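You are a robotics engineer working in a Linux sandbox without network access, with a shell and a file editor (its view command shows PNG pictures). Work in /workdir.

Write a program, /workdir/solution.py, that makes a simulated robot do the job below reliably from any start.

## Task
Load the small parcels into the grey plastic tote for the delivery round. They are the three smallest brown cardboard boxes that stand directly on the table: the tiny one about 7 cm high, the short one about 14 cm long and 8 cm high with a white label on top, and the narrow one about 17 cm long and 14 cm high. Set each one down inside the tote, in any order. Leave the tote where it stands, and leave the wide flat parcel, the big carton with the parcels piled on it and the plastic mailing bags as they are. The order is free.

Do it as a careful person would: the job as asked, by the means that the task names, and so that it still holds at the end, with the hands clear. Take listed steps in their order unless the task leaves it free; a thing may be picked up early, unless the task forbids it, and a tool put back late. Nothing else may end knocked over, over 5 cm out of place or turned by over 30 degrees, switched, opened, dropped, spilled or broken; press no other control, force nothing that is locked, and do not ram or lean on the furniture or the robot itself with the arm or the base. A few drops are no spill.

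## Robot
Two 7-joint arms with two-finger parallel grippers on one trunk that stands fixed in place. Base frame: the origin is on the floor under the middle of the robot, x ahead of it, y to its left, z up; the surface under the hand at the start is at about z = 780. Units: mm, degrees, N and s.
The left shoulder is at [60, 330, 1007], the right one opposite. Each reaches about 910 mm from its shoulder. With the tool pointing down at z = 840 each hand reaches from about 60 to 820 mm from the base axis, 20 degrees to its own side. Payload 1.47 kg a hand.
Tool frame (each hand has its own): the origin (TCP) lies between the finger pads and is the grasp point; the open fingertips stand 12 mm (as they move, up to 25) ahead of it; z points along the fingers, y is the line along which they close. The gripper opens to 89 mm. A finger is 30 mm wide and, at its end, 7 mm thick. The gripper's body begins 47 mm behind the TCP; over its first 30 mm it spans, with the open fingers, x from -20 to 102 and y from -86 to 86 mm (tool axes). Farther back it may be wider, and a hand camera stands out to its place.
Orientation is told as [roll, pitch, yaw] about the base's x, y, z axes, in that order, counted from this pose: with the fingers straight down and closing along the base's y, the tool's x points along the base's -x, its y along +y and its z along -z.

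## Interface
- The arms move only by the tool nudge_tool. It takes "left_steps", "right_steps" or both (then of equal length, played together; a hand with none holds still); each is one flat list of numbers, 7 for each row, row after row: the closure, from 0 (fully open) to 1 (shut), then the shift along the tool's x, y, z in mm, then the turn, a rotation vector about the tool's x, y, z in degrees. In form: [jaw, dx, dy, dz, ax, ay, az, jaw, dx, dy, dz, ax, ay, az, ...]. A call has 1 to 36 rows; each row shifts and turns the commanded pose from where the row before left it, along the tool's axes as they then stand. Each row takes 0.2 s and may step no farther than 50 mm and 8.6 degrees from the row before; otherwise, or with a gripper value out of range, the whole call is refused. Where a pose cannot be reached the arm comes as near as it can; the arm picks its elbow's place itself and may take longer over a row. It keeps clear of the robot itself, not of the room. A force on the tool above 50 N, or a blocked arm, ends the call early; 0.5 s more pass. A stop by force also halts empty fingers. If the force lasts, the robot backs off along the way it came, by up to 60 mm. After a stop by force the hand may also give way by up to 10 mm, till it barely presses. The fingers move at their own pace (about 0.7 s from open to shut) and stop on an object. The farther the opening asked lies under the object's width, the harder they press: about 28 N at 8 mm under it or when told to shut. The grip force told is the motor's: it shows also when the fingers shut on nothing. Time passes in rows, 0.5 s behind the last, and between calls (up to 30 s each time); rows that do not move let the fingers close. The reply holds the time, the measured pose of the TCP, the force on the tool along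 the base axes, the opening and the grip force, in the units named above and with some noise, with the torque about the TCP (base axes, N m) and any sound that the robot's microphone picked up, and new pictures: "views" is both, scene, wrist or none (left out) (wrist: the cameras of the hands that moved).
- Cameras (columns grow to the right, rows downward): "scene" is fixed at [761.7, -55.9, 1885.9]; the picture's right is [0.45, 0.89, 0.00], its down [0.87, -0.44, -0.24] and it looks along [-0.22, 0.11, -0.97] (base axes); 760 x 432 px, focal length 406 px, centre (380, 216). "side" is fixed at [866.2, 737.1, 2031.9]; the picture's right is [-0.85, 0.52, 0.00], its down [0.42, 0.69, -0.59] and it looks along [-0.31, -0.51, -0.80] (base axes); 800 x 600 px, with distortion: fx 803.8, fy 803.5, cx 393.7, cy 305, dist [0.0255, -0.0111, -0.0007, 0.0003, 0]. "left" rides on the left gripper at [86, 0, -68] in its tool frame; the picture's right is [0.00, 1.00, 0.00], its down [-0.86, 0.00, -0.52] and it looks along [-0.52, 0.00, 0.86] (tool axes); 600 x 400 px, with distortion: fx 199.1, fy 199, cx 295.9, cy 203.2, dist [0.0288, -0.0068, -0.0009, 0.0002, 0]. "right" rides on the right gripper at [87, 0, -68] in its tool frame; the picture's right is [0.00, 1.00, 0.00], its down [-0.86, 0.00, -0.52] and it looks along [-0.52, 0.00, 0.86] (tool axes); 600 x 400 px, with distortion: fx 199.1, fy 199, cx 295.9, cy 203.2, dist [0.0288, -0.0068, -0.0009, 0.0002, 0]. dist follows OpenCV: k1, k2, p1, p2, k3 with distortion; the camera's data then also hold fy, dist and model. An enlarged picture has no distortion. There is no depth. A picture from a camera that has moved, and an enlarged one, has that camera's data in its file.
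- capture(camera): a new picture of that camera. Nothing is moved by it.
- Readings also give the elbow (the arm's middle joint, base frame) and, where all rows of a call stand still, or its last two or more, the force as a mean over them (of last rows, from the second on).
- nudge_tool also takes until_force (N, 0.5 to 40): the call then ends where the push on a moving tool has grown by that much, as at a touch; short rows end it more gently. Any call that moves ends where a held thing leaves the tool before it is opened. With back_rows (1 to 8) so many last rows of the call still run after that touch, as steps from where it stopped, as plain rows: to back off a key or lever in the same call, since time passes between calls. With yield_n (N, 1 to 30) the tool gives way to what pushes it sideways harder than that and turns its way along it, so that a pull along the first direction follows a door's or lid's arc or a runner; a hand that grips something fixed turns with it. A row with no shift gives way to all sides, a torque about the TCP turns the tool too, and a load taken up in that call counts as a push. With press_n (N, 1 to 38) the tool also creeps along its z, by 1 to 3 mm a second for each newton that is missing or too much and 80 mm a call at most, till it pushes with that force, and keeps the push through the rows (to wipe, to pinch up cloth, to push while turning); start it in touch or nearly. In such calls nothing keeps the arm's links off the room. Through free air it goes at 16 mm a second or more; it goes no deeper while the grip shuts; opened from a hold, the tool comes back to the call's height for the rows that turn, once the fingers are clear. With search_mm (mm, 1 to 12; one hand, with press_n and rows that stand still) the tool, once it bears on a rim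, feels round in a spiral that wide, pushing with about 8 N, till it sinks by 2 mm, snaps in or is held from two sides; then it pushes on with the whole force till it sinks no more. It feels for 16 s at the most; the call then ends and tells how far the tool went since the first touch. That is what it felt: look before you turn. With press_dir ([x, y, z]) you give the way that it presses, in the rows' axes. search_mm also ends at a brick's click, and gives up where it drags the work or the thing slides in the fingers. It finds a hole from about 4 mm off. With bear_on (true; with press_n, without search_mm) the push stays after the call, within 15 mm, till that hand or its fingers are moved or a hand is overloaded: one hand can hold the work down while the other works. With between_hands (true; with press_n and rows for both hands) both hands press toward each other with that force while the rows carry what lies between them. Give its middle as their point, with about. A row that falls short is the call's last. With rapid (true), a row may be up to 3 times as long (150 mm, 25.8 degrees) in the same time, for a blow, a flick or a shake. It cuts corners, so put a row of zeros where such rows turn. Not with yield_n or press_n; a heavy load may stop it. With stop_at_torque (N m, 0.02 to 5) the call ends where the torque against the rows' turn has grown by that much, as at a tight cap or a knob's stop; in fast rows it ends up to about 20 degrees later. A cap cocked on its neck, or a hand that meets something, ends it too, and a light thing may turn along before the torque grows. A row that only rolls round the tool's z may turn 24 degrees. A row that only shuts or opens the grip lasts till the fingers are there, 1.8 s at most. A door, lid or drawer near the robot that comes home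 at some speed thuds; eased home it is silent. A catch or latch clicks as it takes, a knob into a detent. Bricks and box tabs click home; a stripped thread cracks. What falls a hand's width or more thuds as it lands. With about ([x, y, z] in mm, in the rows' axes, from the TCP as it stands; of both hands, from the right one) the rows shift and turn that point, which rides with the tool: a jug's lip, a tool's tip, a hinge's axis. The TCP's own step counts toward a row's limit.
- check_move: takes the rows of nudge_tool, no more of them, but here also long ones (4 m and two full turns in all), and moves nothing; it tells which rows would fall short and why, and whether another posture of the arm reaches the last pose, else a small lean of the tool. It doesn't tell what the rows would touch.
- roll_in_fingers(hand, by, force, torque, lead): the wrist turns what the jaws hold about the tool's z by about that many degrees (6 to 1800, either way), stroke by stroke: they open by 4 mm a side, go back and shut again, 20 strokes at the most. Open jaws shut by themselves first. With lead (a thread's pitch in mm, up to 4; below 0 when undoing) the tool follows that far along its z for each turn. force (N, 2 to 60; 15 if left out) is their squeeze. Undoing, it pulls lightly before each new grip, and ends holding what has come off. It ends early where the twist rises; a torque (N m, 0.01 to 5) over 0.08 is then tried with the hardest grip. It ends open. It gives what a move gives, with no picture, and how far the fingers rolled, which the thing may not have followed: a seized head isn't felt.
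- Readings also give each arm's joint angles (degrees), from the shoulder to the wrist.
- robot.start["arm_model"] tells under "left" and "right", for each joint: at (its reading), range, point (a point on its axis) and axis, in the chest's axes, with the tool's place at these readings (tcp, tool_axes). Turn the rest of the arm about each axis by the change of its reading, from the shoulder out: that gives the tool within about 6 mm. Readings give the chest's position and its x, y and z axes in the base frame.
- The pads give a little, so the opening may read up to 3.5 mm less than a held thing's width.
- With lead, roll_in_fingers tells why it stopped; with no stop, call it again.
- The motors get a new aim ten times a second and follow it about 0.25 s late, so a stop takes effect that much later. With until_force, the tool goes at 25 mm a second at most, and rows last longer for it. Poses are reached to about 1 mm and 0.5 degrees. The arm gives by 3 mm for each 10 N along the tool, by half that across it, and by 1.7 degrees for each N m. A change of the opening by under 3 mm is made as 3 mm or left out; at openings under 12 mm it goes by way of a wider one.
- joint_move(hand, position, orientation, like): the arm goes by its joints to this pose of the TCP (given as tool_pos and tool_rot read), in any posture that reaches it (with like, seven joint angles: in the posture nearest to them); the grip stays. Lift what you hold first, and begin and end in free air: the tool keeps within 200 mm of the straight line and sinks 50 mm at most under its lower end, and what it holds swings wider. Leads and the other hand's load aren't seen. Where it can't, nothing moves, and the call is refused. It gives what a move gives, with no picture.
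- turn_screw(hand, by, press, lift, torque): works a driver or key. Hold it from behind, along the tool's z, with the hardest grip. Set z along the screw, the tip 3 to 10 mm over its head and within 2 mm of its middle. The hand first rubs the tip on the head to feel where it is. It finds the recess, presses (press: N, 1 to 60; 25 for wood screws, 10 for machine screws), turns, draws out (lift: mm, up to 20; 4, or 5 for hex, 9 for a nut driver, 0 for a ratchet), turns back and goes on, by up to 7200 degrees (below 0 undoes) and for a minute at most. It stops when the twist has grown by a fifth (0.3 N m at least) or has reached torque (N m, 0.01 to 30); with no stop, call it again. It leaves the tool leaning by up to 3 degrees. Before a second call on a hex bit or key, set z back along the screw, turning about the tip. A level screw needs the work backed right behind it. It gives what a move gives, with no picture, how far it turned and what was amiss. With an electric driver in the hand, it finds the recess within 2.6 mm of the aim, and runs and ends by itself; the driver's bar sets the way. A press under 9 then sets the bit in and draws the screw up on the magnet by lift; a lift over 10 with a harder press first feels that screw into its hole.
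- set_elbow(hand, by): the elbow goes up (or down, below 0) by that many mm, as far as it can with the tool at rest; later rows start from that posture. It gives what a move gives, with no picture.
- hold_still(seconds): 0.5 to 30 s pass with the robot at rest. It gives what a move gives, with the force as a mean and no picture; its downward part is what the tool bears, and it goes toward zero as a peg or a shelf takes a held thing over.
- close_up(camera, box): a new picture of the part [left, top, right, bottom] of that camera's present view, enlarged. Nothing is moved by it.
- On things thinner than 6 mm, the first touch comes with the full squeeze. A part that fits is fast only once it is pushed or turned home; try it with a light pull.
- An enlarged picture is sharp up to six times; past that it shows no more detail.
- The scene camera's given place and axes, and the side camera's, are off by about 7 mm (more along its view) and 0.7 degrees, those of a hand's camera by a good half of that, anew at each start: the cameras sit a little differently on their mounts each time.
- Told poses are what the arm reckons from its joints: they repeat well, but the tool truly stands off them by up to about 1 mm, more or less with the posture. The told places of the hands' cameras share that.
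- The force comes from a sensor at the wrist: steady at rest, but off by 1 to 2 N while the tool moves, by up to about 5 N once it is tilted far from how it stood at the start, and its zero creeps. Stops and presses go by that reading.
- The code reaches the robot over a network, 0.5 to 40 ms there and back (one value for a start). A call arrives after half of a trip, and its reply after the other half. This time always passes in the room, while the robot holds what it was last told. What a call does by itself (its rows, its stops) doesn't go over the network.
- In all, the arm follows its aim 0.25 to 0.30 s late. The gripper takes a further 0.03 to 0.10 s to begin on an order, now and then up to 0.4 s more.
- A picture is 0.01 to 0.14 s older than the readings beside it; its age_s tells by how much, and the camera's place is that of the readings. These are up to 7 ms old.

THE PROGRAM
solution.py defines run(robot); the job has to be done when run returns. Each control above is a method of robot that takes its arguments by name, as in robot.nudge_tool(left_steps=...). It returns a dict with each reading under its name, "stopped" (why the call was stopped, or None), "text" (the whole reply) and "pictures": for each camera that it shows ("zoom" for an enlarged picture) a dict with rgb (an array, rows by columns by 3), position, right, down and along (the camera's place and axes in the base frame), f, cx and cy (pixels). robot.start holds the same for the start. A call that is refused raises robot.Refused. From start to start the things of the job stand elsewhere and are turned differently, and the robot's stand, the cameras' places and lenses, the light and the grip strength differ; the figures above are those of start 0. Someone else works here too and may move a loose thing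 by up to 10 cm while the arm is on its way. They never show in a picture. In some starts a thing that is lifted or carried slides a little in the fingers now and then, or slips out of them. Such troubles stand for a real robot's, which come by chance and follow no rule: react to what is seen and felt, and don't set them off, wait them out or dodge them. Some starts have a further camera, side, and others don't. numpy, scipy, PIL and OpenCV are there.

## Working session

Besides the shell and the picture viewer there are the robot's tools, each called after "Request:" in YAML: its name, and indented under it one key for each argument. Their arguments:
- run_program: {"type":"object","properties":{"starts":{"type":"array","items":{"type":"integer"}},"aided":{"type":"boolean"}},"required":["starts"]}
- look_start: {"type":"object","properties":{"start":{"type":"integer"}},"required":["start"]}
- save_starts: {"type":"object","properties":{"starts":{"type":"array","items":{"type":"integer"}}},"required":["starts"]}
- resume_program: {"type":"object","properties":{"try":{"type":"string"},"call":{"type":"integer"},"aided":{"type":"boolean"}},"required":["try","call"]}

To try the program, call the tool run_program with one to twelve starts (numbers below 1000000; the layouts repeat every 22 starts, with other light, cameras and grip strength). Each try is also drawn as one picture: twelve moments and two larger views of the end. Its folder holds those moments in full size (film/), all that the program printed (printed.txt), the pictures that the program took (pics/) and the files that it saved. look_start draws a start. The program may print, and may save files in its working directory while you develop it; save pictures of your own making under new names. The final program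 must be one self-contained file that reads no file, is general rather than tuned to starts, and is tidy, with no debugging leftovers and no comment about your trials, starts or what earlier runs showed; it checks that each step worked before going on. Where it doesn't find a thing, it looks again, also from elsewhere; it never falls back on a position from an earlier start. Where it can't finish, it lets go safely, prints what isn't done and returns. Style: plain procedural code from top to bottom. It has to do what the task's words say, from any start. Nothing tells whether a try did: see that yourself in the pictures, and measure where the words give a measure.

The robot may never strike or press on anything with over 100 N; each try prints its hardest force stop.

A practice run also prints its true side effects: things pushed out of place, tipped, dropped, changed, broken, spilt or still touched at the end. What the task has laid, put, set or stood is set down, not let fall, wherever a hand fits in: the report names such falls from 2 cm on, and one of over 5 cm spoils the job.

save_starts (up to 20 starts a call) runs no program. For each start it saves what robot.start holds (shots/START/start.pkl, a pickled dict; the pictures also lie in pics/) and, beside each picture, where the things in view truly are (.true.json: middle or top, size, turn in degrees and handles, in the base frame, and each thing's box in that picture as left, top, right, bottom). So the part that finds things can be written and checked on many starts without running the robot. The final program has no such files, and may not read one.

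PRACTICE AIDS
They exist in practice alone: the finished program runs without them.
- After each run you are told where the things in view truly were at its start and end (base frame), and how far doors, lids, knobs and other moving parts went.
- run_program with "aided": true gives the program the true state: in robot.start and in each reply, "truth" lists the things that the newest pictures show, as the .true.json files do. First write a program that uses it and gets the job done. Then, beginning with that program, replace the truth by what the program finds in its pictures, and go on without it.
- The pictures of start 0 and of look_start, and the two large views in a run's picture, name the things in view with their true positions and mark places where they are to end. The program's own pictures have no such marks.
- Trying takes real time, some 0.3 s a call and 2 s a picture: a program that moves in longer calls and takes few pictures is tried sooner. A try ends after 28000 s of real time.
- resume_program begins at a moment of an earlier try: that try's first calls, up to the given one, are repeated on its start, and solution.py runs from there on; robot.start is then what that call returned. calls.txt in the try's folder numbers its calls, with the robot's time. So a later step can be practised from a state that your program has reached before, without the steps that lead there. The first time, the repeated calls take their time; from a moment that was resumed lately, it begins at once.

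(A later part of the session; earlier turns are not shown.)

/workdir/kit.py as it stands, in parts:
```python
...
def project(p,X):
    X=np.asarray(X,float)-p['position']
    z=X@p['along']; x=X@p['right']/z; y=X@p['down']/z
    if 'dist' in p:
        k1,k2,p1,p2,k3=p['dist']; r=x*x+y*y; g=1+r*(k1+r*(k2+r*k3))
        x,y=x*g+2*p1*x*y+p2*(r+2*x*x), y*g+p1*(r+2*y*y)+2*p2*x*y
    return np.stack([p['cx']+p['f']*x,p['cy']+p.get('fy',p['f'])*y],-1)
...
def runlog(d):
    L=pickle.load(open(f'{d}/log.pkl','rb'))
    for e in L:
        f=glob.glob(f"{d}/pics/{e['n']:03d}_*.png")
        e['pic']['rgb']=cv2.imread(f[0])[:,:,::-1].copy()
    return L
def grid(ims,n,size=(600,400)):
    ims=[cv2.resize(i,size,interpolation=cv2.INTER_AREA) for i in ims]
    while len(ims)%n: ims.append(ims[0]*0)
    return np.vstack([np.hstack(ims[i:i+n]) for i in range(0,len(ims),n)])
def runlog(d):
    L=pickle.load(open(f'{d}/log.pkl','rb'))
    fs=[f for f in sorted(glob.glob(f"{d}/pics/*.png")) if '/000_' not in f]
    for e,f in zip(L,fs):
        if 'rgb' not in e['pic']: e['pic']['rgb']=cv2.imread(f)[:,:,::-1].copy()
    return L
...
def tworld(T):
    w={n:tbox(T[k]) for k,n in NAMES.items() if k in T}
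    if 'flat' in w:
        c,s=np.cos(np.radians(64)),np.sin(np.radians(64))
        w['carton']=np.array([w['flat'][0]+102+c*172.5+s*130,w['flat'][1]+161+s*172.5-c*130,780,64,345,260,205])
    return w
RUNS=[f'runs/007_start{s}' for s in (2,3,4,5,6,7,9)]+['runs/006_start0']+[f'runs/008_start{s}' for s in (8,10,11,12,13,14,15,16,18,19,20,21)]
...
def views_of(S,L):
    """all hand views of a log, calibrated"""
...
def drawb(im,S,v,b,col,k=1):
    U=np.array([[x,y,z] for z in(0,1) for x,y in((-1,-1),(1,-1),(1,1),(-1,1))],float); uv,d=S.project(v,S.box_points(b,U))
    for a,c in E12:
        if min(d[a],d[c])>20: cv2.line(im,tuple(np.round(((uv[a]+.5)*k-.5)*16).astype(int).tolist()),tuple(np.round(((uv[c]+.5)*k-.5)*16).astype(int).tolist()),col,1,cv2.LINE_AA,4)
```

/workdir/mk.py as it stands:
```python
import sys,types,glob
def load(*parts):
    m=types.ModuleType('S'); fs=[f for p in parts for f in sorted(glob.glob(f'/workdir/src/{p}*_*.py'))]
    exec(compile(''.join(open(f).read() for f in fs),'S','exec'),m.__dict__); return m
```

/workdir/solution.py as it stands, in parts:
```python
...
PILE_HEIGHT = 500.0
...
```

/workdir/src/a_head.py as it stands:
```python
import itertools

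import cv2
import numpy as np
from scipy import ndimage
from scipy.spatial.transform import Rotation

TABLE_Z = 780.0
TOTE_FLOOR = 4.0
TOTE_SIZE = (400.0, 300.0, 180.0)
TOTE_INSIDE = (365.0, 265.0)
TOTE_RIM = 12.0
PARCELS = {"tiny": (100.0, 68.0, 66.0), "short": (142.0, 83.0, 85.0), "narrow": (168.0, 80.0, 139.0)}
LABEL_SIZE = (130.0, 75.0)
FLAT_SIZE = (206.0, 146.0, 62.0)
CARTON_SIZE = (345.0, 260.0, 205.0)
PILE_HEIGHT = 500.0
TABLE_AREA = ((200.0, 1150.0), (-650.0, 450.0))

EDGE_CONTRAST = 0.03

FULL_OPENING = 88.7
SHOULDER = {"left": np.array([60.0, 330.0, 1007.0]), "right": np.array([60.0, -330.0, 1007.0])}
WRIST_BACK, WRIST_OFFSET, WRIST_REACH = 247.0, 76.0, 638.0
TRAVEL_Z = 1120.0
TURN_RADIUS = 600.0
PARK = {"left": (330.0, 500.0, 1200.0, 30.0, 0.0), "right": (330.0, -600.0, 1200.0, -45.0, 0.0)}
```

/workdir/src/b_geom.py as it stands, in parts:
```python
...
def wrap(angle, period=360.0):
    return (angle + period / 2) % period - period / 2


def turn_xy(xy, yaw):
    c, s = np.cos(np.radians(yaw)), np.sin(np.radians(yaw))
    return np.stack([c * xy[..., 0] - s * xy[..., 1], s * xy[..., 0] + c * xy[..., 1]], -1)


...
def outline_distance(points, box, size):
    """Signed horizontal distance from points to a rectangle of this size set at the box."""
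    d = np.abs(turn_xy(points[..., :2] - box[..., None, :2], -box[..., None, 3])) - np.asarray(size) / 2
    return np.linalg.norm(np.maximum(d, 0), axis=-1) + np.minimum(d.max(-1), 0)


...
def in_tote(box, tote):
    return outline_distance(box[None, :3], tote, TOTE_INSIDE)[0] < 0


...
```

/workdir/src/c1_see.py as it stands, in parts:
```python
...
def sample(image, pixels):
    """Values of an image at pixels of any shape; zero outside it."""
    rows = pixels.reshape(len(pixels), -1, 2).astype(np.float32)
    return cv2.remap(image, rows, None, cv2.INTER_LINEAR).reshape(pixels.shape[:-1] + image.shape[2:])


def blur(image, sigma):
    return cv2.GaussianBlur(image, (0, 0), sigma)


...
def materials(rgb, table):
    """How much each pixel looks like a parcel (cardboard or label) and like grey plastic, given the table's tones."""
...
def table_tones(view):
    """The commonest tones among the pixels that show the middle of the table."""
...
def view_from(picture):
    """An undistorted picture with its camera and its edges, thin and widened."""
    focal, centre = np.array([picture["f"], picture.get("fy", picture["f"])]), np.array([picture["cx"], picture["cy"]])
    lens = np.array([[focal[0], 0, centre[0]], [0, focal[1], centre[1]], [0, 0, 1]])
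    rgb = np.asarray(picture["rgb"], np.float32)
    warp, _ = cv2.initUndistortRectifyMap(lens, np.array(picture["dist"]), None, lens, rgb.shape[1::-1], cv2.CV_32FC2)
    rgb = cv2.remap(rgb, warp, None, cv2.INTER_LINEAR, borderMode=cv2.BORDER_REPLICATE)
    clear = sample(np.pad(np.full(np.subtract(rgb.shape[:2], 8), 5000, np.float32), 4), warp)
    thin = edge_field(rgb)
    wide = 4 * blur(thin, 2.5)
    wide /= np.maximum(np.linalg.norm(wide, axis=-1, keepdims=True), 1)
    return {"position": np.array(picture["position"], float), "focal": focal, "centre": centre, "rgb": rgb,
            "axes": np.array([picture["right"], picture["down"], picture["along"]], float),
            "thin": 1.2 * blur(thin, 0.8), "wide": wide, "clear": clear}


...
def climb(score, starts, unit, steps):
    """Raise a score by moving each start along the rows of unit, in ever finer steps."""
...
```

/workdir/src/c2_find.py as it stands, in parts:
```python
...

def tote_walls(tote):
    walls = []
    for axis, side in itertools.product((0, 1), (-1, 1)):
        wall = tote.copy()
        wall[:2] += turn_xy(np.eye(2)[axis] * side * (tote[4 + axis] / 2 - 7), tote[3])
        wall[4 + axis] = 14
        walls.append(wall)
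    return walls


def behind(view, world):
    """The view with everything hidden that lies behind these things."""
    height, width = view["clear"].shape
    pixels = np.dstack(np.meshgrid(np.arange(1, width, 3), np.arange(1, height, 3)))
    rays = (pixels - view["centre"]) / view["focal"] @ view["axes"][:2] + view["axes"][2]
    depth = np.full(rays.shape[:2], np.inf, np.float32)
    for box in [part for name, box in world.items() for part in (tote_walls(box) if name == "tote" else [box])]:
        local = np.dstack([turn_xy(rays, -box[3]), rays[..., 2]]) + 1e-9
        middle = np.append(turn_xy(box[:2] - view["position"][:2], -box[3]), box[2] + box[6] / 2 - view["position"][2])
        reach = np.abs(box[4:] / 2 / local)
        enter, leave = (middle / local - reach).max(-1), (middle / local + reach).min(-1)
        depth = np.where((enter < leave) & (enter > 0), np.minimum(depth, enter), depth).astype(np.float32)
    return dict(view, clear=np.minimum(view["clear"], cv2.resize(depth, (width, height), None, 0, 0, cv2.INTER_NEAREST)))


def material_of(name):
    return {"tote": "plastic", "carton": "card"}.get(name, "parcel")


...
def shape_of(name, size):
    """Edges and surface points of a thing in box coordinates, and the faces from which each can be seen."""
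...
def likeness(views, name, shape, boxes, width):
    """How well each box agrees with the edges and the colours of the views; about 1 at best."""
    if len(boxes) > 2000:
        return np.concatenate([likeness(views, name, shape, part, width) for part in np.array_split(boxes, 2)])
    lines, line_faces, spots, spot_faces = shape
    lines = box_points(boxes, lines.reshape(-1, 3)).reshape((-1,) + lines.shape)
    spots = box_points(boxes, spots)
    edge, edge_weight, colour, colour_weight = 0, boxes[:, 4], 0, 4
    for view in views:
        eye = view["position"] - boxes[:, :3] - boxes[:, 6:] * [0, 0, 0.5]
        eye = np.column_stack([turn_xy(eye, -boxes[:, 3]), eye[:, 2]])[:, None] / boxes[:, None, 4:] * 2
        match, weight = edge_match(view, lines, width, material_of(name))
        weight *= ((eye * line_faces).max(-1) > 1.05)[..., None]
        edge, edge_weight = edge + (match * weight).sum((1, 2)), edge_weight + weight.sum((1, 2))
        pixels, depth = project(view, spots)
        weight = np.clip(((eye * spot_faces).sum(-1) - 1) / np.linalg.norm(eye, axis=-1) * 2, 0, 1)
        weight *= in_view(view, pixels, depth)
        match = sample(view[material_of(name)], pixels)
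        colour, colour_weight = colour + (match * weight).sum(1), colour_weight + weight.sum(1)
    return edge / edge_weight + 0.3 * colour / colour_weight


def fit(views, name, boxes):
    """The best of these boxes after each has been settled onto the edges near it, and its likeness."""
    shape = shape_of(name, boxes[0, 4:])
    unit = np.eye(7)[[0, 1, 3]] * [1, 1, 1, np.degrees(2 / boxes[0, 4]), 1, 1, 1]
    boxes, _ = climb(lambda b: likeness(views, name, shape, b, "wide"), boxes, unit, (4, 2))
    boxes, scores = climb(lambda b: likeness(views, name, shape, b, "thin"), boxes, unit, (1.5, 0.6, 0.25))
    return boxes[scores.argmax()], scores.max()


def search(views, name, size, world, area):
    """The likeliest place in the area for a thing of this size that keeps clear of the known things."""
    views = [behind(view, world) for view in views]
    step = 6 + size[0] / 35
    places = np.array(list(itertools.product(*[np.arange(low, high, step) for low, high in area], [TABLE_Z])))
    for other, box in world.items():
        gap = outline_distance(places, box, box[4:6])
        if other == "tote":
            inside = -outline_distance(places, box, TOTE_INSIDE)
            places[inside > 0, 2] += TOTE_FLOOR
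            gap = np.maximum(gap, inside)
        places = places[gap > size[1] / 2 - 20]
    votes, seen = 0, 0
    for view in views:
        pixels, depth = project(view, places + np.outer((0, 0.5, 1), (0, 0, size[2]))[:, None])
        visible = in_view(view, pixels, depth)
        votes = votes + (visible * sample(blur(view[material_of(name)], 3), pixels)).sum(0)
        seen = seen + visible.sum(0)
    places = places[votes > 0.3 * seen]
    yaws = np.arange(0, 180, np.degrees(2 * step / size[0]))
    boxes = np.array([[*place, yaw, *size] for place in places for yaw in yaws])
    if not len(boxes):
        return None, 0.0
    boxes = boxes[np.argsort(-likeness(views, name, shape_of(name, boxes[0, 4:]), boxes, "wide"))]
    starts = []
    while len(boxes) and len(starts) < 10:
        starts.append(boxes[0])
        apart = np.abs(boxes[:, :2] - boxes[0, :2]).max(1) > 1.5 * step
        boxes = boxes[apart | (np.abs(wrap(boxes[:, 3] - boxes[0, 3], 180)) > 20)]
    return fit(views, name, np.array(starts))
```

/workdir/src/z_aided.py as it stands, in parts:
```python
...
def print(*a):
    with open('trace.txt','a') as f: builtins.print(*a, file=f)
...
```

```bash
cd /workdir; python3 - <<'E'
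s=open('/workdir/src/c2_find.py').read()
a=s.index('def fit(views'); b=s.index('def search(')
s=s[:a]+'''def best_fit(views, name, boxes, spacing):
    """Settle the likeliest few of these boxes onto the edges near them; the best one and its likeness."""
    shape = shape_of(name, boxes[0, 4:])
    unit = np.eye(7)[[0, 1, 3]] * [1, 1, 1, np.degrees(2 / boxes[0, 4]), 1, 1, 1]
    boxes = boxes[np.argsort(-likeness(views, name, shape, boxes, "wide"))]
    starts = []
    while len(boxes) and len(starts) < 8:
        starts.append(boxes[0])
        apart = np.abs(boxes[:, :2] - boxes[0, :2]).max(1) > 1.5 * spacing
        boxes = boxes[apart | (np.abs(wrap(boxes[:, 3] - boxes[0, 3], 180)) > 20)]
    boxes, _ = climb(lambda b: likeness(views, name, shape, b, "wide"), np.array(starts), unit, (spacing / 2, spacing / 4))
    boxes, scores = climb(lambda b: likeness(views, name, shape, b, "thin"), boxes, unit, (1.2, 0.5, 0.2))
    return boxes[scores.argmax()], scores.max()


def others(world, name):
    return {other: box for other, box in world.items() if other != name}


def track(views, name, world):
    """The best fit of a known thing close to where it was last seen, and its likeness."""
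    box = world[name]
    turn = np.degrees(2 / box[4])
    shifts = [(x, y, 0, a * turn, 0, 0, 0) for x, y, a in itertools.product(range(-12, 13, 3), repeat=3) if abs(a) < 7]
    return best_fit([behind(view, others(world, name)) for view in views], name, box + shifts, 3.0)


'''+s[b:]
a=s.index('    boxes = boxes[np.argsort(-likeness(views, name, shape_of')
s=s[:a].replace('''    if not len(boxes):
        return None, 0.0
''','')+'''    return best_fit(views, name, boxes, step) if len(boxes) else (None, 0.0)
'''
s=s.replace('''    for box in [part for name, box in world.items() for part in (tote_walls(box) if name == "tote" else [box])]:
''','''    for box in solids(world):
''')
s=s.replace('''def tote_walls(tote):
    walls = []
    for axis, side in itertools.product((0, 1), (-1, 1)):
        wall = tote.copy()
        wall[:2] += turn_xy(np.eye(2)[axis] * side * (tote[4 + axis] / 2 - 7), tote[3])
        wall[4 + axis] = 14
        walls.append(wall)
    return walls
''','''def solids(world):
    """The world as plain boxes: the tote as its four walls, the carton with its pile."""
    boxes = [np.append(box[:6], PILE_HEIGHT) if name == "carton" else box for name, box in others(world, "tote").items()]
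    for axis, side in itertools.product((0, 1), (-1, 1) if "tote" in world else ()):
        wall = world["tote"].copy()
        wall[:2] += turn_xy(np.eye(2)[axis] * side * (wall[4 + axis] - TOTE_RIM) / 2, wall[3])
        wall[4 + axis] = TOTE_RIM
        boxes.append(wall)
    return boxes
''')
open('/workdir/src/c2_find.py','w').write(s)
E
cat > c7.py <<'E'
from kit import *
import mk,time,collections; S=mk.load('a','b','c','d','e')
from multiprocessing import Pool
cv2.setNumThreads(1); np.set_printoptions(precision=2,suppress=True,linewidth=200)
def one(d):
    rng=np.random.default_rng(1); out=[]
    for v in views_of(S,runlog(d)):
        kind,_,n=v['tag'].partition('_')
        if kind not in('high','low','held','after'): continue
        TT=v['e']['truth']; T=tworld(TT)
        if TT[n+' parcel']['tilt']>20: continue
        for tgt in ([n] if kind in('high','low') else ['tote'] if kind=='held' else [n,'tote']):
            if kind=='after' and tgt!='tote' and not S.in_tote(T[n],T['tote']): continue
            W=dict(T); W[tgt]=T[tgt]+np.r_[rng.uniform(-8,8,2),0,rng.uniform(-2,2),0,0,0]
            b,s=S.track([v],tgt,W); e=b-T[tgt]; e[:2]=S.turn_xy(e[:2],-T[tgt][3])
            a=rng.uniform(0,6.3); W[tgt]=T[tgt]+np.r_[rng.uniform(25,80)*np.array([np.cos(a),np.sin(a)]),0,rng.uniform(-15,15),0,0,0]
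            b2,s2=S.track([v],tgt,W)
            out.append((kind,tgt,d[5:]+':'+n,s,e[0],e[1],e[3],s2))
    return out
if __name__=='__main__':
    with Pool(2) as p: R=sum(p.map(one,RUNS),[])
    G=collections.defaultdict(list)
    for r in R: G[r[:2]].append(r)
    for k,g in sorted(G.items()):
        A=np.array([r[3:] for r in g]); print(k,len(g),'score',np.sort(A[:,0])[[0,1,len(A)//2]],g[A[:,0].argmin()][2],'along',np.abs(A[:,1]).max().round(1),'across mean/sd/max',np.array([A[:,2].mean(),A[:,2].std(),np.abs(A[:,2]).max()]),g[np.abs(A[:,2]).argmax()][2],'yaw',np.abs(A[:,3]).max().round(1),'false',np.sort(A[:,4])[-3:])
E
OMP_NUM_THREADS=1 python3 c7.py
```

```text
('after', 'narrow') 19 score [0.6  0.61 0.67] 008_start20:narrow along 5.2 across mean/sd/max [-0.6   1.62  3.37] 007_start7:narrow yaw 1.4 false [0.5  0.57 0.69]
('after', 'short') 20 score [0.6  0.88 0.96] 007_start4:short along 4.0 across mean/sd/max [0.85 1.2  3.5 ] 008_start19:short yaw 0.9 false [0.92 0.94 0.96]
('after', 'tiny') 19 score [0.71 0.71 0.81] 008_start20:tiny along 3.9 across mean/sd/max [-0.28  1.46  3.08] 008_start20:tiny yaw 1.9 false [0.81 0.83 0.84]
('after', 'tote') 67 score [0.   0.   0.71] 008_start12:short along 17.5 across mean/sd/max [ 0.41  3.15 18.3 ] 008_start12:short yaw 2.7 false [0.61 0.64 0.68]
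('held', 'tote') 68 score [0.   0.   0.59] 007_start2:tiny along 25.0 across mean/sd/max [ 0.93  6.22 27.59] 007_start4:tiny yaw 3.9 false [0.57 0.61 0.66]
('high', 'narrow') 25 score [0.6  0.65 0.71] 007_start7:narrow along 3.9 across mean/sd/max [-0.39  0.81  2.11] 008_start20:narrow yaw 1.3 false [0.49 0.53 0.55]
('high', 'short') 23 score [0.63 0.66 0.84] 007_start6:short along 3.6 across mean/sd/max [0.98 0.71 2.52] 008_start19:short yaw 0.9 false [0.58 0.84 0.87]
('high', 'tiny') 21 score [0.7  0.72 0.77] 008_start8:tiny along 4.4 across mean/sd/max [-0.07  0.91  2.69] 007_start3:tiny yaw 0.8 false [0.5 0.6 0.6]
('low', 'narrow') 25 score [0.53 0.56 0.65] 007_start7:narrow along 4.9 across mean/sd/max [-0.39  0.74  2.43] 007_start7:narrow yaw 1.3 false [0.57 0.58 0.6 ]
('low', 'short') 23 score [0.42 0.44 0.66] 007_start6:short along 20.1 across mean/sd/max [0.37 0.6  1.42] 008_start21:short yaw 1.0 false [0.4  0.41 0.44]
('low', 'tiny') 21 score [0.66 0.66 0.74] 007_start7:tiny along 3.1 across mean/sd/max [0.28 0.72 2.61] 007_start3:tiny yaw 0.9 false [0.35 0.37 0.43]
```

```bash
cd /workdir; cat > c8.py <<'E'
from kit import *
import mk,time,collections; S=mk.load('a','b','c','d','e')
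from multiprocessing import Pool
cv2.setNumThreads(1); np.set_printoptions(precision=2,suppress=True,linewidth=200)
def one(d):
    rng=np.random.default_rng(1); out=[]
    for v in views_of(S,runlog(d)):
        kind,_,n=v['tag'].partition('_')
        TT=v['e']['truth']; T=tworld(TT)
        if kind!='held' or v['e']['reading'][v['hand']+'_gripper_force']<5: continue
        W=S.others(T,'tote'); c=T['tote'][:2]+rng.uniform(-70,70,2); t=time.time()
        b,s=S.search([v],'tote',S.TOTE_SIZE,{n:T[n]},[(x-120,x+120) for x in c]); e=b-T['tote']; e[3]=S.wrap(e[3],180)
        im=np.clip(v['rgb']*1.3,0,255).astype(np.uint8); drawb(im,S,v,b,(0,255,0))
        out.append((d[5:]+':'+n,s,e[[0,1,3]],time.time()-t,im))
    return out
if __name__=='__main__':
    with Pool(2) as p: R=sum(p.map(one,RUNS),[])
    R.sort(key=lambda r:-np.abs(r[2]).max())
    for r in R[:14]: print(r[0],round(r[1],2),r[2],round(r[3],1))
    print(np.sort([r[1] for r in R]))
    cv2.imwrite('my/a.png',grid([r[4] for r in R[:9]],3,(500,333))[:,:,::-1])
E
OMP_NUM_THREADS=1 python3 c8.py
```

```text
multiprocessing.pool.RemoteTraceback: 
"""
Traceback (most recent call last):
  File "/workdir/c8.py", line 12, in one
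    b,s=S.search([v],'tote',S.TOTE_SIZE,{n:T[n]},[(x-120,x+120) for x in c]); e=b-T['tote']; e[3]=S.wrap(e[3],180)
                                                                                ~^~~~~~~~~~
TypeError: unsupported operand type(s) for -: 'NoneType' and 'float'
"""

The above exception was the direct cause of the following exception:

Traceback (most recent call last):
  File "/workdir/c8.py", line 17, in <module>
    with Pool(2) as p: R=sum(p.map(one,RUNS),[])
                             ~~~~~^^^^^^^^^^
TypeError: unsupported operand type(s) for -: 'NoneType' and 'float'
```

```bash
cd /workdir; python3 - <<'E'
s=open('/workdir/src/c2_find.py').read()
s=s.replace('''    votes, seen = 0, 0
''','''    core = np.array([(u, v, w) for u, v in ((0, 0), (1, 0), (-1, 0), (0, 1), (0, -1)) for w in (0.1, 1)])
    core *= (0.35 * size[1], 0.35 * size[1], size[2])
    votes, seen = 0, 0
''').replace("places + np.outer((0, 0.5, 1), (0, 0, size[2]))[:, None]","places + core[:, None]").replace("sample(blur(view[material_of(name)], 3), pixels)","sample(view[material_of(name)], pixels)")
open('/workdir/src/c2_find.py','w').write(s)
E
sed -i 's/; e=b-T/; b=T["tote"]+99 if b is None else b; e=b-T/' c8.py; OMP_NUM_THREADS=1 python3 c8.py
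```

```text
multiprocessing.pool.RemoteTraceback: 
"""
Traceback (most recent call last):
  File "/workdir/c8.py", line 12, in one
    b,s=S.search([v],'tote',S.TOTE_SIZE,{n:T[n]},[(x-120,x+120) for x in c]); b=T["tote"]+99 if b is None else b; e=b-T['tote']; e[3]=S.wrap(e[3],180)
        ~~~~~~~~^^^^^^^^^^^^^^^^^^^^^^^^^^^^^^^^^^^^^^^^^^^^^^^^^^^^^^^^^^^^
  File "S", line 399, in search
  File "S", line 222, in in_view
  File "S", line 144, in sample
cv2.error: OpenCV(4.12.0) /io/opencv/modules/imgproc/src/imgwarp.cpp:1703: error: (-215:Assertion failed) !_map1.empty() in function 'remap'

"""

The above exception was the direct cause of the following exception:

Traceback (most recent call last):
  File "/workdir/c8.py", line 17, in <module>
    with Pool(2) as p: R=sum(p.map(one,RUNS),[])
                             ~~~~~^^^^^^^^^^
cv2.error: OpenCV(4.12.0) /io/opencv/modules/imgproc/src/imgwarp.cpp:1703: error: (-215:Assertion failed) !_map1.empty() in function 'remap'
```

```bash
cd /workdir; python3 - <<'E'
s=open('/workdir/src/c2_find.py').read()
s=s.replace('''    for other, box in world.items():
        gap = outline_distance(places, box, box[4:6])
''','''    room = np.full(len(places), name == "tote" or not world) * np.inf if False else np.full(len(places), np.inf)
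    for other, box in world.items() if name != "tote" else ():
        gap = outline_distance(places, box, box[4:6])
''').replace('''np.full(len(places), name == "tote" or not world) * np.inf if False else ''','').replace('''        places = places[gap > size[1] / 2 - 20]
''','''        room = np.minimum(room, gap)
''').replace("places[votes > 0.3 * seen]","places[(votes > 0.3 * seen) & (room > size[1] / 2 - 20)]")
open('/workdir/src/c2_find.py','w').write(s)
E
OMP_NUM_THREADS=1 python3 c8.py
```

```text
008_start11:tiny 0.58 [  4.97 165.73   0.17] 0.4
007_start4:narrow 0.33 [-151.9    63.94   36.73] 0.2
007_start3:tiny 0.4 [-114.49   28.81    0.78] 0.2
008_start21:narrow 0.26 [-64.26 110.87  51.11] 0.1
008_start10:narrow 0.49 [   0.1  -106.69    0.55] 0.3
007_start2:tiny 0.27 [ 96.83  38.71 -12.4 ] 0.2
008_start13:narrow 0.17 [ 90.44  -0.32 -28.01] 0.2
006_start0:tiny 0.47 [-48.13  52.29  89.89] 0.2
008_start10:narrow 0.35 [-25.83  61.15  89.84] 0.3
007_start5:tiny 0.45 [-70.9   51.94  89.8 ] 0.2
007_start4:short 0.63 [-39.3   55.6  -89.79] 0.2
007_start2:tiny 0.36 [ 38.06  51.07 -89.76] 0.2
007_start4:narrow 0.53 [ 41.42 -57.44  89.65] 0.2
008_start14:tiny 0.37 [-53.37 -50.93 -89.58] 0.2
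[0.17 0.26 0.27 0.32 0.33 0.35 0.36 0.37 0.39 0.4  0.4  0.42 0.45 0.47 0.47 0.48 0.49 0.49 0.51 0.51 0.52 0.53 0.53 0.54 0.55 0.56 0.56 0.56 0.56 0.57 0.57 0.57 0.57 0.58 0.58 0.58 0.59 0.59 0.6
 0.6  0.61 0.61 0.61 0.62 0.63 0.63 0.63 0.65 0.65 0.65 0.66 0.67 0.68 0.68 0.69 0.72 0.73 0.73 0.73 0.74 0.75 0.77 0.77]
```

View /workdir/my/a.png

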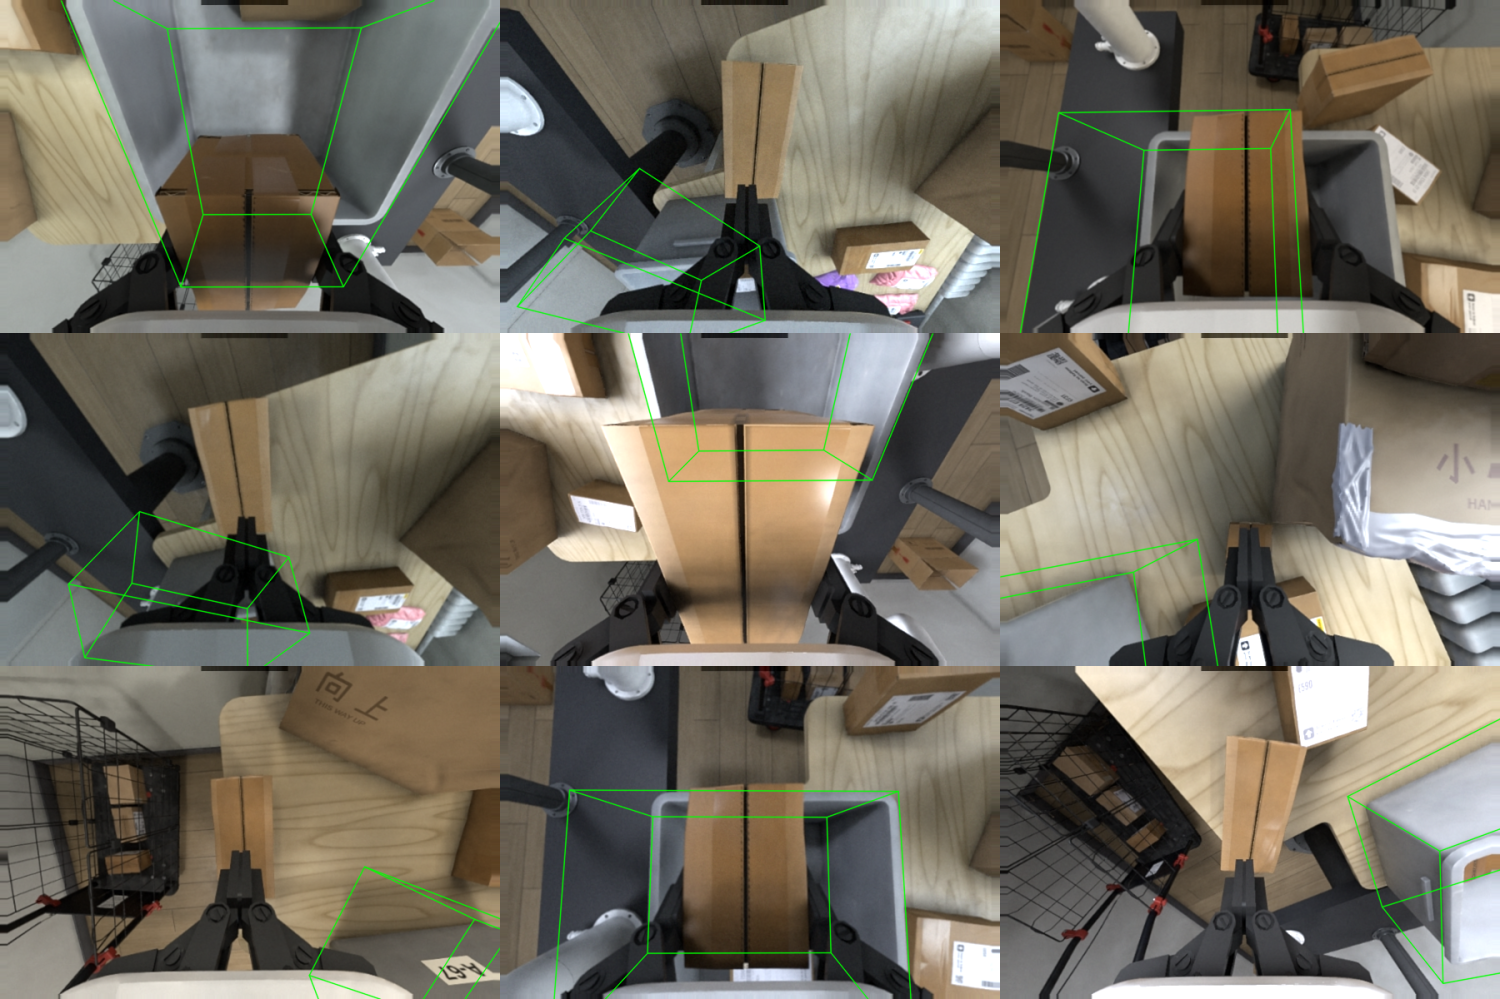

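```bash
cd /workdir; cat > c9.py <<'E'
from kit import *
import mk,time,collections; S=mk.load('a','b','c','d','e')
from multiprocessing import Pool
cv2.setNumThreads(1); np.set_printoptions(precision=2,suppress=True,linewidth=200)
def one(d):
    rng=np.random.default_rng(1); out=[]; L=runlog(d); V=views_of(S,L)
    e0=[e for e in L if e['tag']=='parked'][0]; T0=tworld([e for e in L if e['tag']=='survey2'][0]['truth'])
    v0=S.view_from(e0['pic']); TT=S.table_tones(v0); v0.update(S.materials(v0['rgb'],TT))
    b,s0=S.search([v0],'tote',S.TOTE_SIZE,{},[(x-40,x+40) for x in T0['tote'][:2]]); off=T0['tote']-b
    cal=(d[5:],round(s0,2),off[:2],round(S.wrap(off[3],180),1),TT)
    for i,e in enumerate(L):
        kind,_,n=e['tag'].partition('_')
        if kind!='over': continue
        v=[v for v in V if v['e'] is L[i-1]][0]
        if not 60<v['width']<87 or e['reading'][v['hand']+'_gripper_force']<5: continue
        u=S.view_from(e['pic']); u.update(S.materials(u['rgb'],TT)); u['position'][:2]+=off[:2]
        T=tworld(e['truth']); c=T['tote'][:2]+rng.uniform(-70,70,2); t=time.time()
        r=[]
        for VV in([u],[u,v]):
            b,s=S.search(VV,'tote',S.TOTE_SIZE,{n:T[n]},[(x-120,x+120) for x in c]); er=b-T['tote']; er[3]=S.wrap(er[3],180); r+=[round(s,2),er[[0,1,3]]]
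        im=np.clip(u['rgb']*1.3,0,255).astype(np.uint8); drawb(im,S,u,b,(0,255,0))
        out.append((d[5:]+':'+n,*r,im))
    return cal,out
if __name__=='__main__':
    with Pool(2) as p: R=p.map(one,RUNS)
    for c,_ in R: print(*c)
    R=sum([r for _,r in R],[])
    for k in(1,3):
        R.sort(key=lambda r:-np.abs(r[k+1]).max())
        for r in R[:6]: print(*r[:5])
        print(np.sort([r[k] for r in R])[:20])
    cv2.imwrite('my/a.png',grid([r[5] for r in R[:6]],3,(570,324))[:,:,::-1])
E
OMP_NUM_THREADS=1 python3 c9.py
```

```text
multiprocessing.pool.RemoteTraceback: 
"""
Traceback (most recent call last):
  File "/workdir/c9.py", line 8, in one
    v0=S.view_from(e0['pic']); TT=S.table_tones(v0); v0.update(S.materials(v0['rgb'],TT))
  File "S", line 194, in view_from
KeyError: 'dist'
"""

The above exception was the direct cause of the following exception:

Traceback (most recent call last):
  File "/workdir/c9.py", line 25, in <module>
    with Pool(2) as p: R=p.map(one,RUNS)
                         ~~~~~^^^^^^^^^^
KeyError: 'dist'
```

```bash
cd /workdir; python3 - <<'E'
s=open('/workdir/src/c1_see.py').read()
s=s.replace('''    warp, _ = cv2.initUndistortRectifyMap(lens, np.array(picture["dist"]), None, lens, rgb.shape[1::-1], cv2.CV_32FC2)
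''','''    distortion = np.array(picture.get("dist", np.zeros(5)), float)
    warp, _ = cv2.initUndistortRectifyMap(lens, distortion, None, lens, rgb.shape[1::-1], cv2.CV_32FC2)
''')
open('/workdir/src/c1_see.py','w').write(s)
E
OMP_NUM_THREADS=1 python3 c9.py 2>&1 | tail -42
```

```text
007_start2 0.58 [ 2.49 10.  ] -0.3 [5.17 0.08 0.16]
007_start3 0.57 [-1.31  8.8 ] 0.6 [4.59 0.13 0.26]
007_start4 0.65 [ 6.84 -2.07] -0.9 [4.75 0.06 0.17]
007_start5 0.6 [ 7.34 -0.91] 0.5 [4.64 0.09 0.21]
007_start6 0.63 [25.67  9.24] 0.5 [4.88 0.09 0.17]
007_start7 0.65 [5.34 0.49] -0.3 [4.67 0.1  0.22]
007_start9 0.75 [-4.27  3.24] 0.6 [4.57 0.13 0.24]
006_start0 0.65 [-2.67  1.29] 0.9 [4.56 0.08 0.19]
008_start8 0.59 [-6.23 12.56] -0.3 [4.66 0.12 0.21]
008_start10 0.63 [15.36  4.24] 0.8 [4.92 0.08 0.17]
008_start11 0.72 [-1.31 -3.37] -0.3 [4.75 0.08 0.22]
008_start12 0.65 [10.7  -7.43] -0.0 [4.77 0.1  0.22]
008_start13 0.57 [25.03 10.76] 0.1 [4.68 0.12 0.26]
008_start14 0.68 [ 1.79 14.56] -0.6 [4.47 0.06 0.17]
008_start15 0.71 [ 5.64 -2.87] -0.6 [4.77 0.11 0.24]
008_start16 0.62 [-1.57 -0.41] -0.0 [4.6  0.1  0.13]
008_start18 0.58 [-8.33 -4.07] 0.5 [4.77 0.06 0.16]
008_start19 0.61 [-1.17 10.8 ] 0.0 [4.7  0.06 0.14]
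008_start20 0.71 [ 6.14 -3.87] -0.7 [4.81 0.12 0.2 ]
008_start21 0.67 [-5.97 -5.27] -0.5 [4.59 0.14 0.23]
008_start13:narrow 0.49 [-0.86 49.17 -0.09] 0.56 [ 0.9   2.44 -0.14]
008_start18:narrow 0.47 [ 10.81 -44.79  -0.18] 0.55 [11.01 -0.02 -0.13]
008_start12:narrow 0.54 [15.17  1.24 -0.37] 0.67 [-0.6  -0.22 -0.57]
007_start5:tiny 0.57 [12.98 -0.55 -0.1 ] 0.61 [ 0.11  0.45 -0.18]
007_start5:narrow 0.58 [12.97 -0.92 -0.33] 0.67 [ 0.86  0.18 -0.07]
008_start18:tiny 0.5 [ 0.11 10.77 -0.53] 0.56 [ 0.11  0.35 -0.41]
[0.45 0.47 0.47 0.49 0.5  0.51 0.52 0.53 0.53 0.54 0.54 0.54 0.54 0.54 0.54 0.55 0.55 0.55 0.55 0.55]
008_start18:narrow 0.47 [ 10.81 -44.79  -0.18] 0.55 [11.01 -0.02 -0.13]
008_start18:short 0.52 [10.71 -0.09 -0.21] 0.58 [10.71  0.21 -0.26]
007_start4:tiny 0.61 [ 0.06 -0.09  0.98] 0.6 [10.67 -0.99  0.41]
008_start10:tiny 0.6 [10.11 -0.59 -0.89] 0.59 [10.61  1.01 -0.79]
007_start4:narrow 0.59 [10.01 -1.72  0.71] 0.64 [ 9.46 -1.72  0.13]
007_start2:narrow 0.54 [ 3.7  10.59 -0.52] 0.58 [-1.66  9.19  0.3 ]
[0.51 0.54 0.55 0.56 0.56 0.56 0.56 0.57 0.57 0.57 0.57 0.57 0.58 0.58 0.58 0.59 0.59 0.59 0.59 0.59]
```

```bash
cd /workdir; cat > c4.py <<'E'
from kit import *
import mk,time; S=mk.load('a','b','c','d','e')
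ims=[]
for d,tag,z in ((RUNS[10],'survey0',960),(RUNS[13],'survey0',960),(RUNS[14],'final',784),(RUNS[6],'parked',960)):
    L=runlog(d); V=views_of(S,L)
    v=([v for v in V if v['tag']==tag]+[S.view_from(e['pic']) for e in L if e['tag']==tag])[0]; b=tworld(L[4]['truth'])['tote']
    g=np.stack(np.meshgrid(np.arange(-220,220,.6)+.3,np.arange(-165,165,.6)+.3),-1)
    P=np.concatenate([b[:2]+S.turn_xy(g,b[3]),np.full(g.shape[:2]+(1,),z)],-1)
    im=np.clip(S.sample(v['rgb'],S.project(v,P)[0])*1.5,0,255).astype(np.uint8)
    for (a,c),col in (((200,150),(0,255,0)),((188,138),(255,0,0)),((170,120),(0,0,255))):
        for s in(-1,1):
            im[int((165+s*c)/.6),::6]=col; im[::6,int((220+s*a)/.6)]=col
    ims.append(im)
cv2.imwrite('my/a.png',np.vstack([np.hstack(ims[:2]),np.hstack(ims[2:])])[:,:,::-1])
E
python3 c4.py && echo ok
```

```text
ok
```

View /workdir/my/a.png

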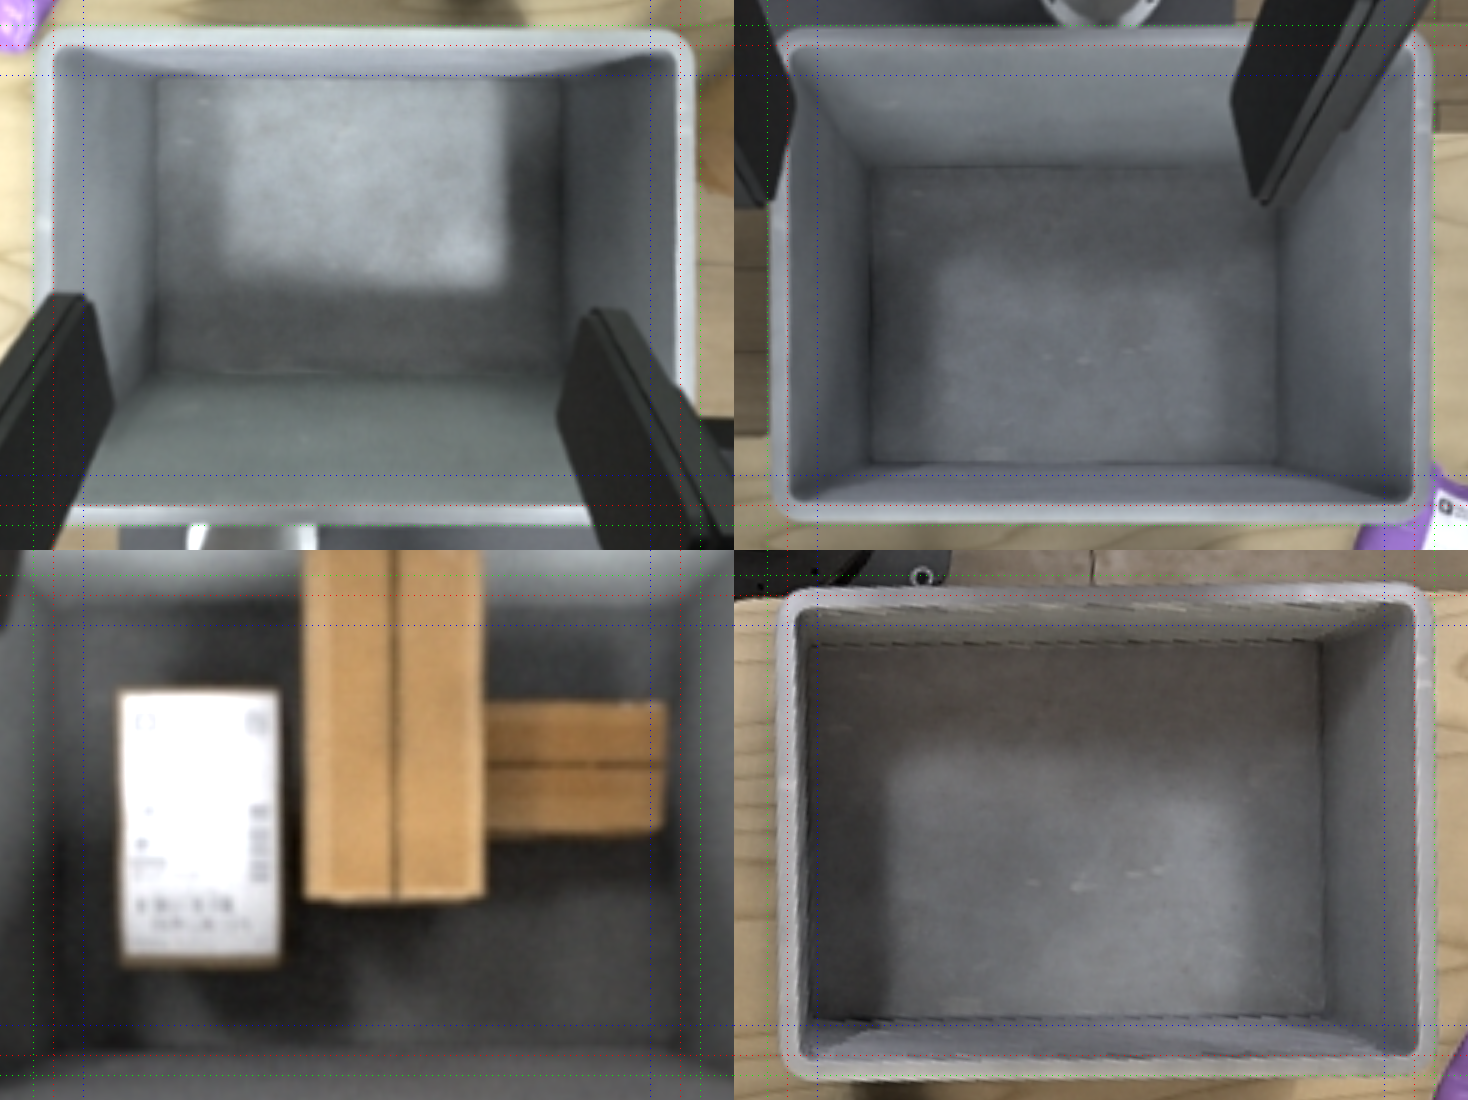

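```bash
cd /workdir; sed -i 's/boxes, unit, (1.2, 0.5, 0.2))/boxes, unit, (1.5, 10, 3, 1.2, 0.5, 0.2))/' src/c2_find.py; sed -i 's/^TOTE_RIM = 12.0/TOTE_RIM = 12.5/' src/a_head.py; OMP_NUM_THREADS=1 python3 c9.py 2>&1 | cut -c1-100| tail -34
```

```text
007_start2 0.59 [2.29 9.8 ] -0.2 [5.17 0.08 0.16]
007_start3 0.58 [-1.51  8.7 ] 0.6 [4.59 0.13 0.26]
007_start4 0.64 [ 6.44 -2.07] -0.9 [4.75 0.06 0.17]
007_start5 0.59 [ 5.14 -0.41] 0.3 [4.64 0.09 0.21]
007_start6 0.63 [25.77  9.84] 0.5 [4.88 0.09 0.17]
007_start7 0.67 [5.54 0.79] -0.2 [4.67 0.1  0.22]
007_start9 0.77 [-4.27  3.14] 0.6 [4.57 0.13 0.24]
006_start0 0.66 [-2.87  1.29] 0.6 [4.56 0.08 0.19]
008_start8 0.63 [-7.43 18.16] 0.1 [4.66 0.12 0.21]
008_start10 0.66 [5.16 4.64] 0.9 [4.92 0.08 0.17]
008_start11 0.71 [-0.91 -3.27] -0.3 [4.75 0.08 0.22]
008_start12 0.66 [10.5  -7.73] 0.0 [4.77 0.1  0.22]
008_start13 0.57 [25.63 10.66] 0.1 [4.68 0.12 0.26]
008_start14 0.68 [ 1.79 14.56] -0.5 [4.47 0.06 0.17]
008_start15 0.7 [ 5.64 -2.87] -0.6 [4.77 0.11 0.24]
008_start16 0.62 [-2.07 -0.41] -0.1 [4.6  0.1  0.13]
008_start18 0.59 [-7.93 -4.07] 0.6 [4.77 0.06 0.16]
008_start19 0.6 [-1.37 11.2 ] 0.0 [4.7  0.06 0.14]
008_start20 0.7 [ 6.84 -3.87] -0.6 [4.81 0.12 0.2 ]
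008_start21 0.7 [-5.87 -5.27] -0.5 [4.59 0.14 0.23]
008_start13:narrow 0.49 [ 0.44 49.01 -0.23] 0.56 [ 1.6   2.34 -0.14]
008_start18:narrow 0.48 [ 11.21 -45.09  -0.33] 0.58 [11.21 -0.22 -0.07]
008_start12:narrow 0.55 [15.17  1.04 -0.26] 0.7 [-0.4  -0.52 -0.57]
007_start5:narrow 0.57 [11.81 -0.32  0.07] 0.68 [11.66 -0.02  0.36]
008_start18:tiny 0.53 [10.93 10.97 -0.5 ] 0.58 [ 0.11  0.25 -0.47]
007_start5:tiny 0.54 [10.83  0.1  -0.08] 0.61 [-0.19  1.25 -0.16]
[0.48 0.49 0.49 0.49 0.53 0.53 0.54 0.54 0.54 0.55 0.55 0.55 0.55 0.55 0.55 0.56 0.56 0.56 0.57 0.57
007_start5:narrow 0.57 [11.81 -0.32  0.07] 0.68 [11.66 -0.02  0.36]
008_start18:narrow 0.48 [ 11.21 -45.09  -0.33] 0.58 [11.21 -0.22 -0.07]
008_start18:short 0.55 [10.07 -1.69 -0.7 ] 0.6 [11.01  0.01 -0.34]
007_start4:tiny 0.59 [ 9.91 -1.59  0.81] 0.61 [10.01 -0.99  0.24]
007_start2:narrow 0.55 [ 3.5  10.39 -0.46] 0.59 [-1.56  9.19  0.3 ]
007_start4:narrow 0.59 [ 9.86 -1.72  0.71] 0.65 [ 8.96 -1.72  0.13]
[0.53 0.55 0.56 0.58 0.58 0.58 0.58 0.58 0.58 0.58 0.59 0.59 0.59 0.6  0.6  0.6  0.6  0.61 0.61 0.61
```

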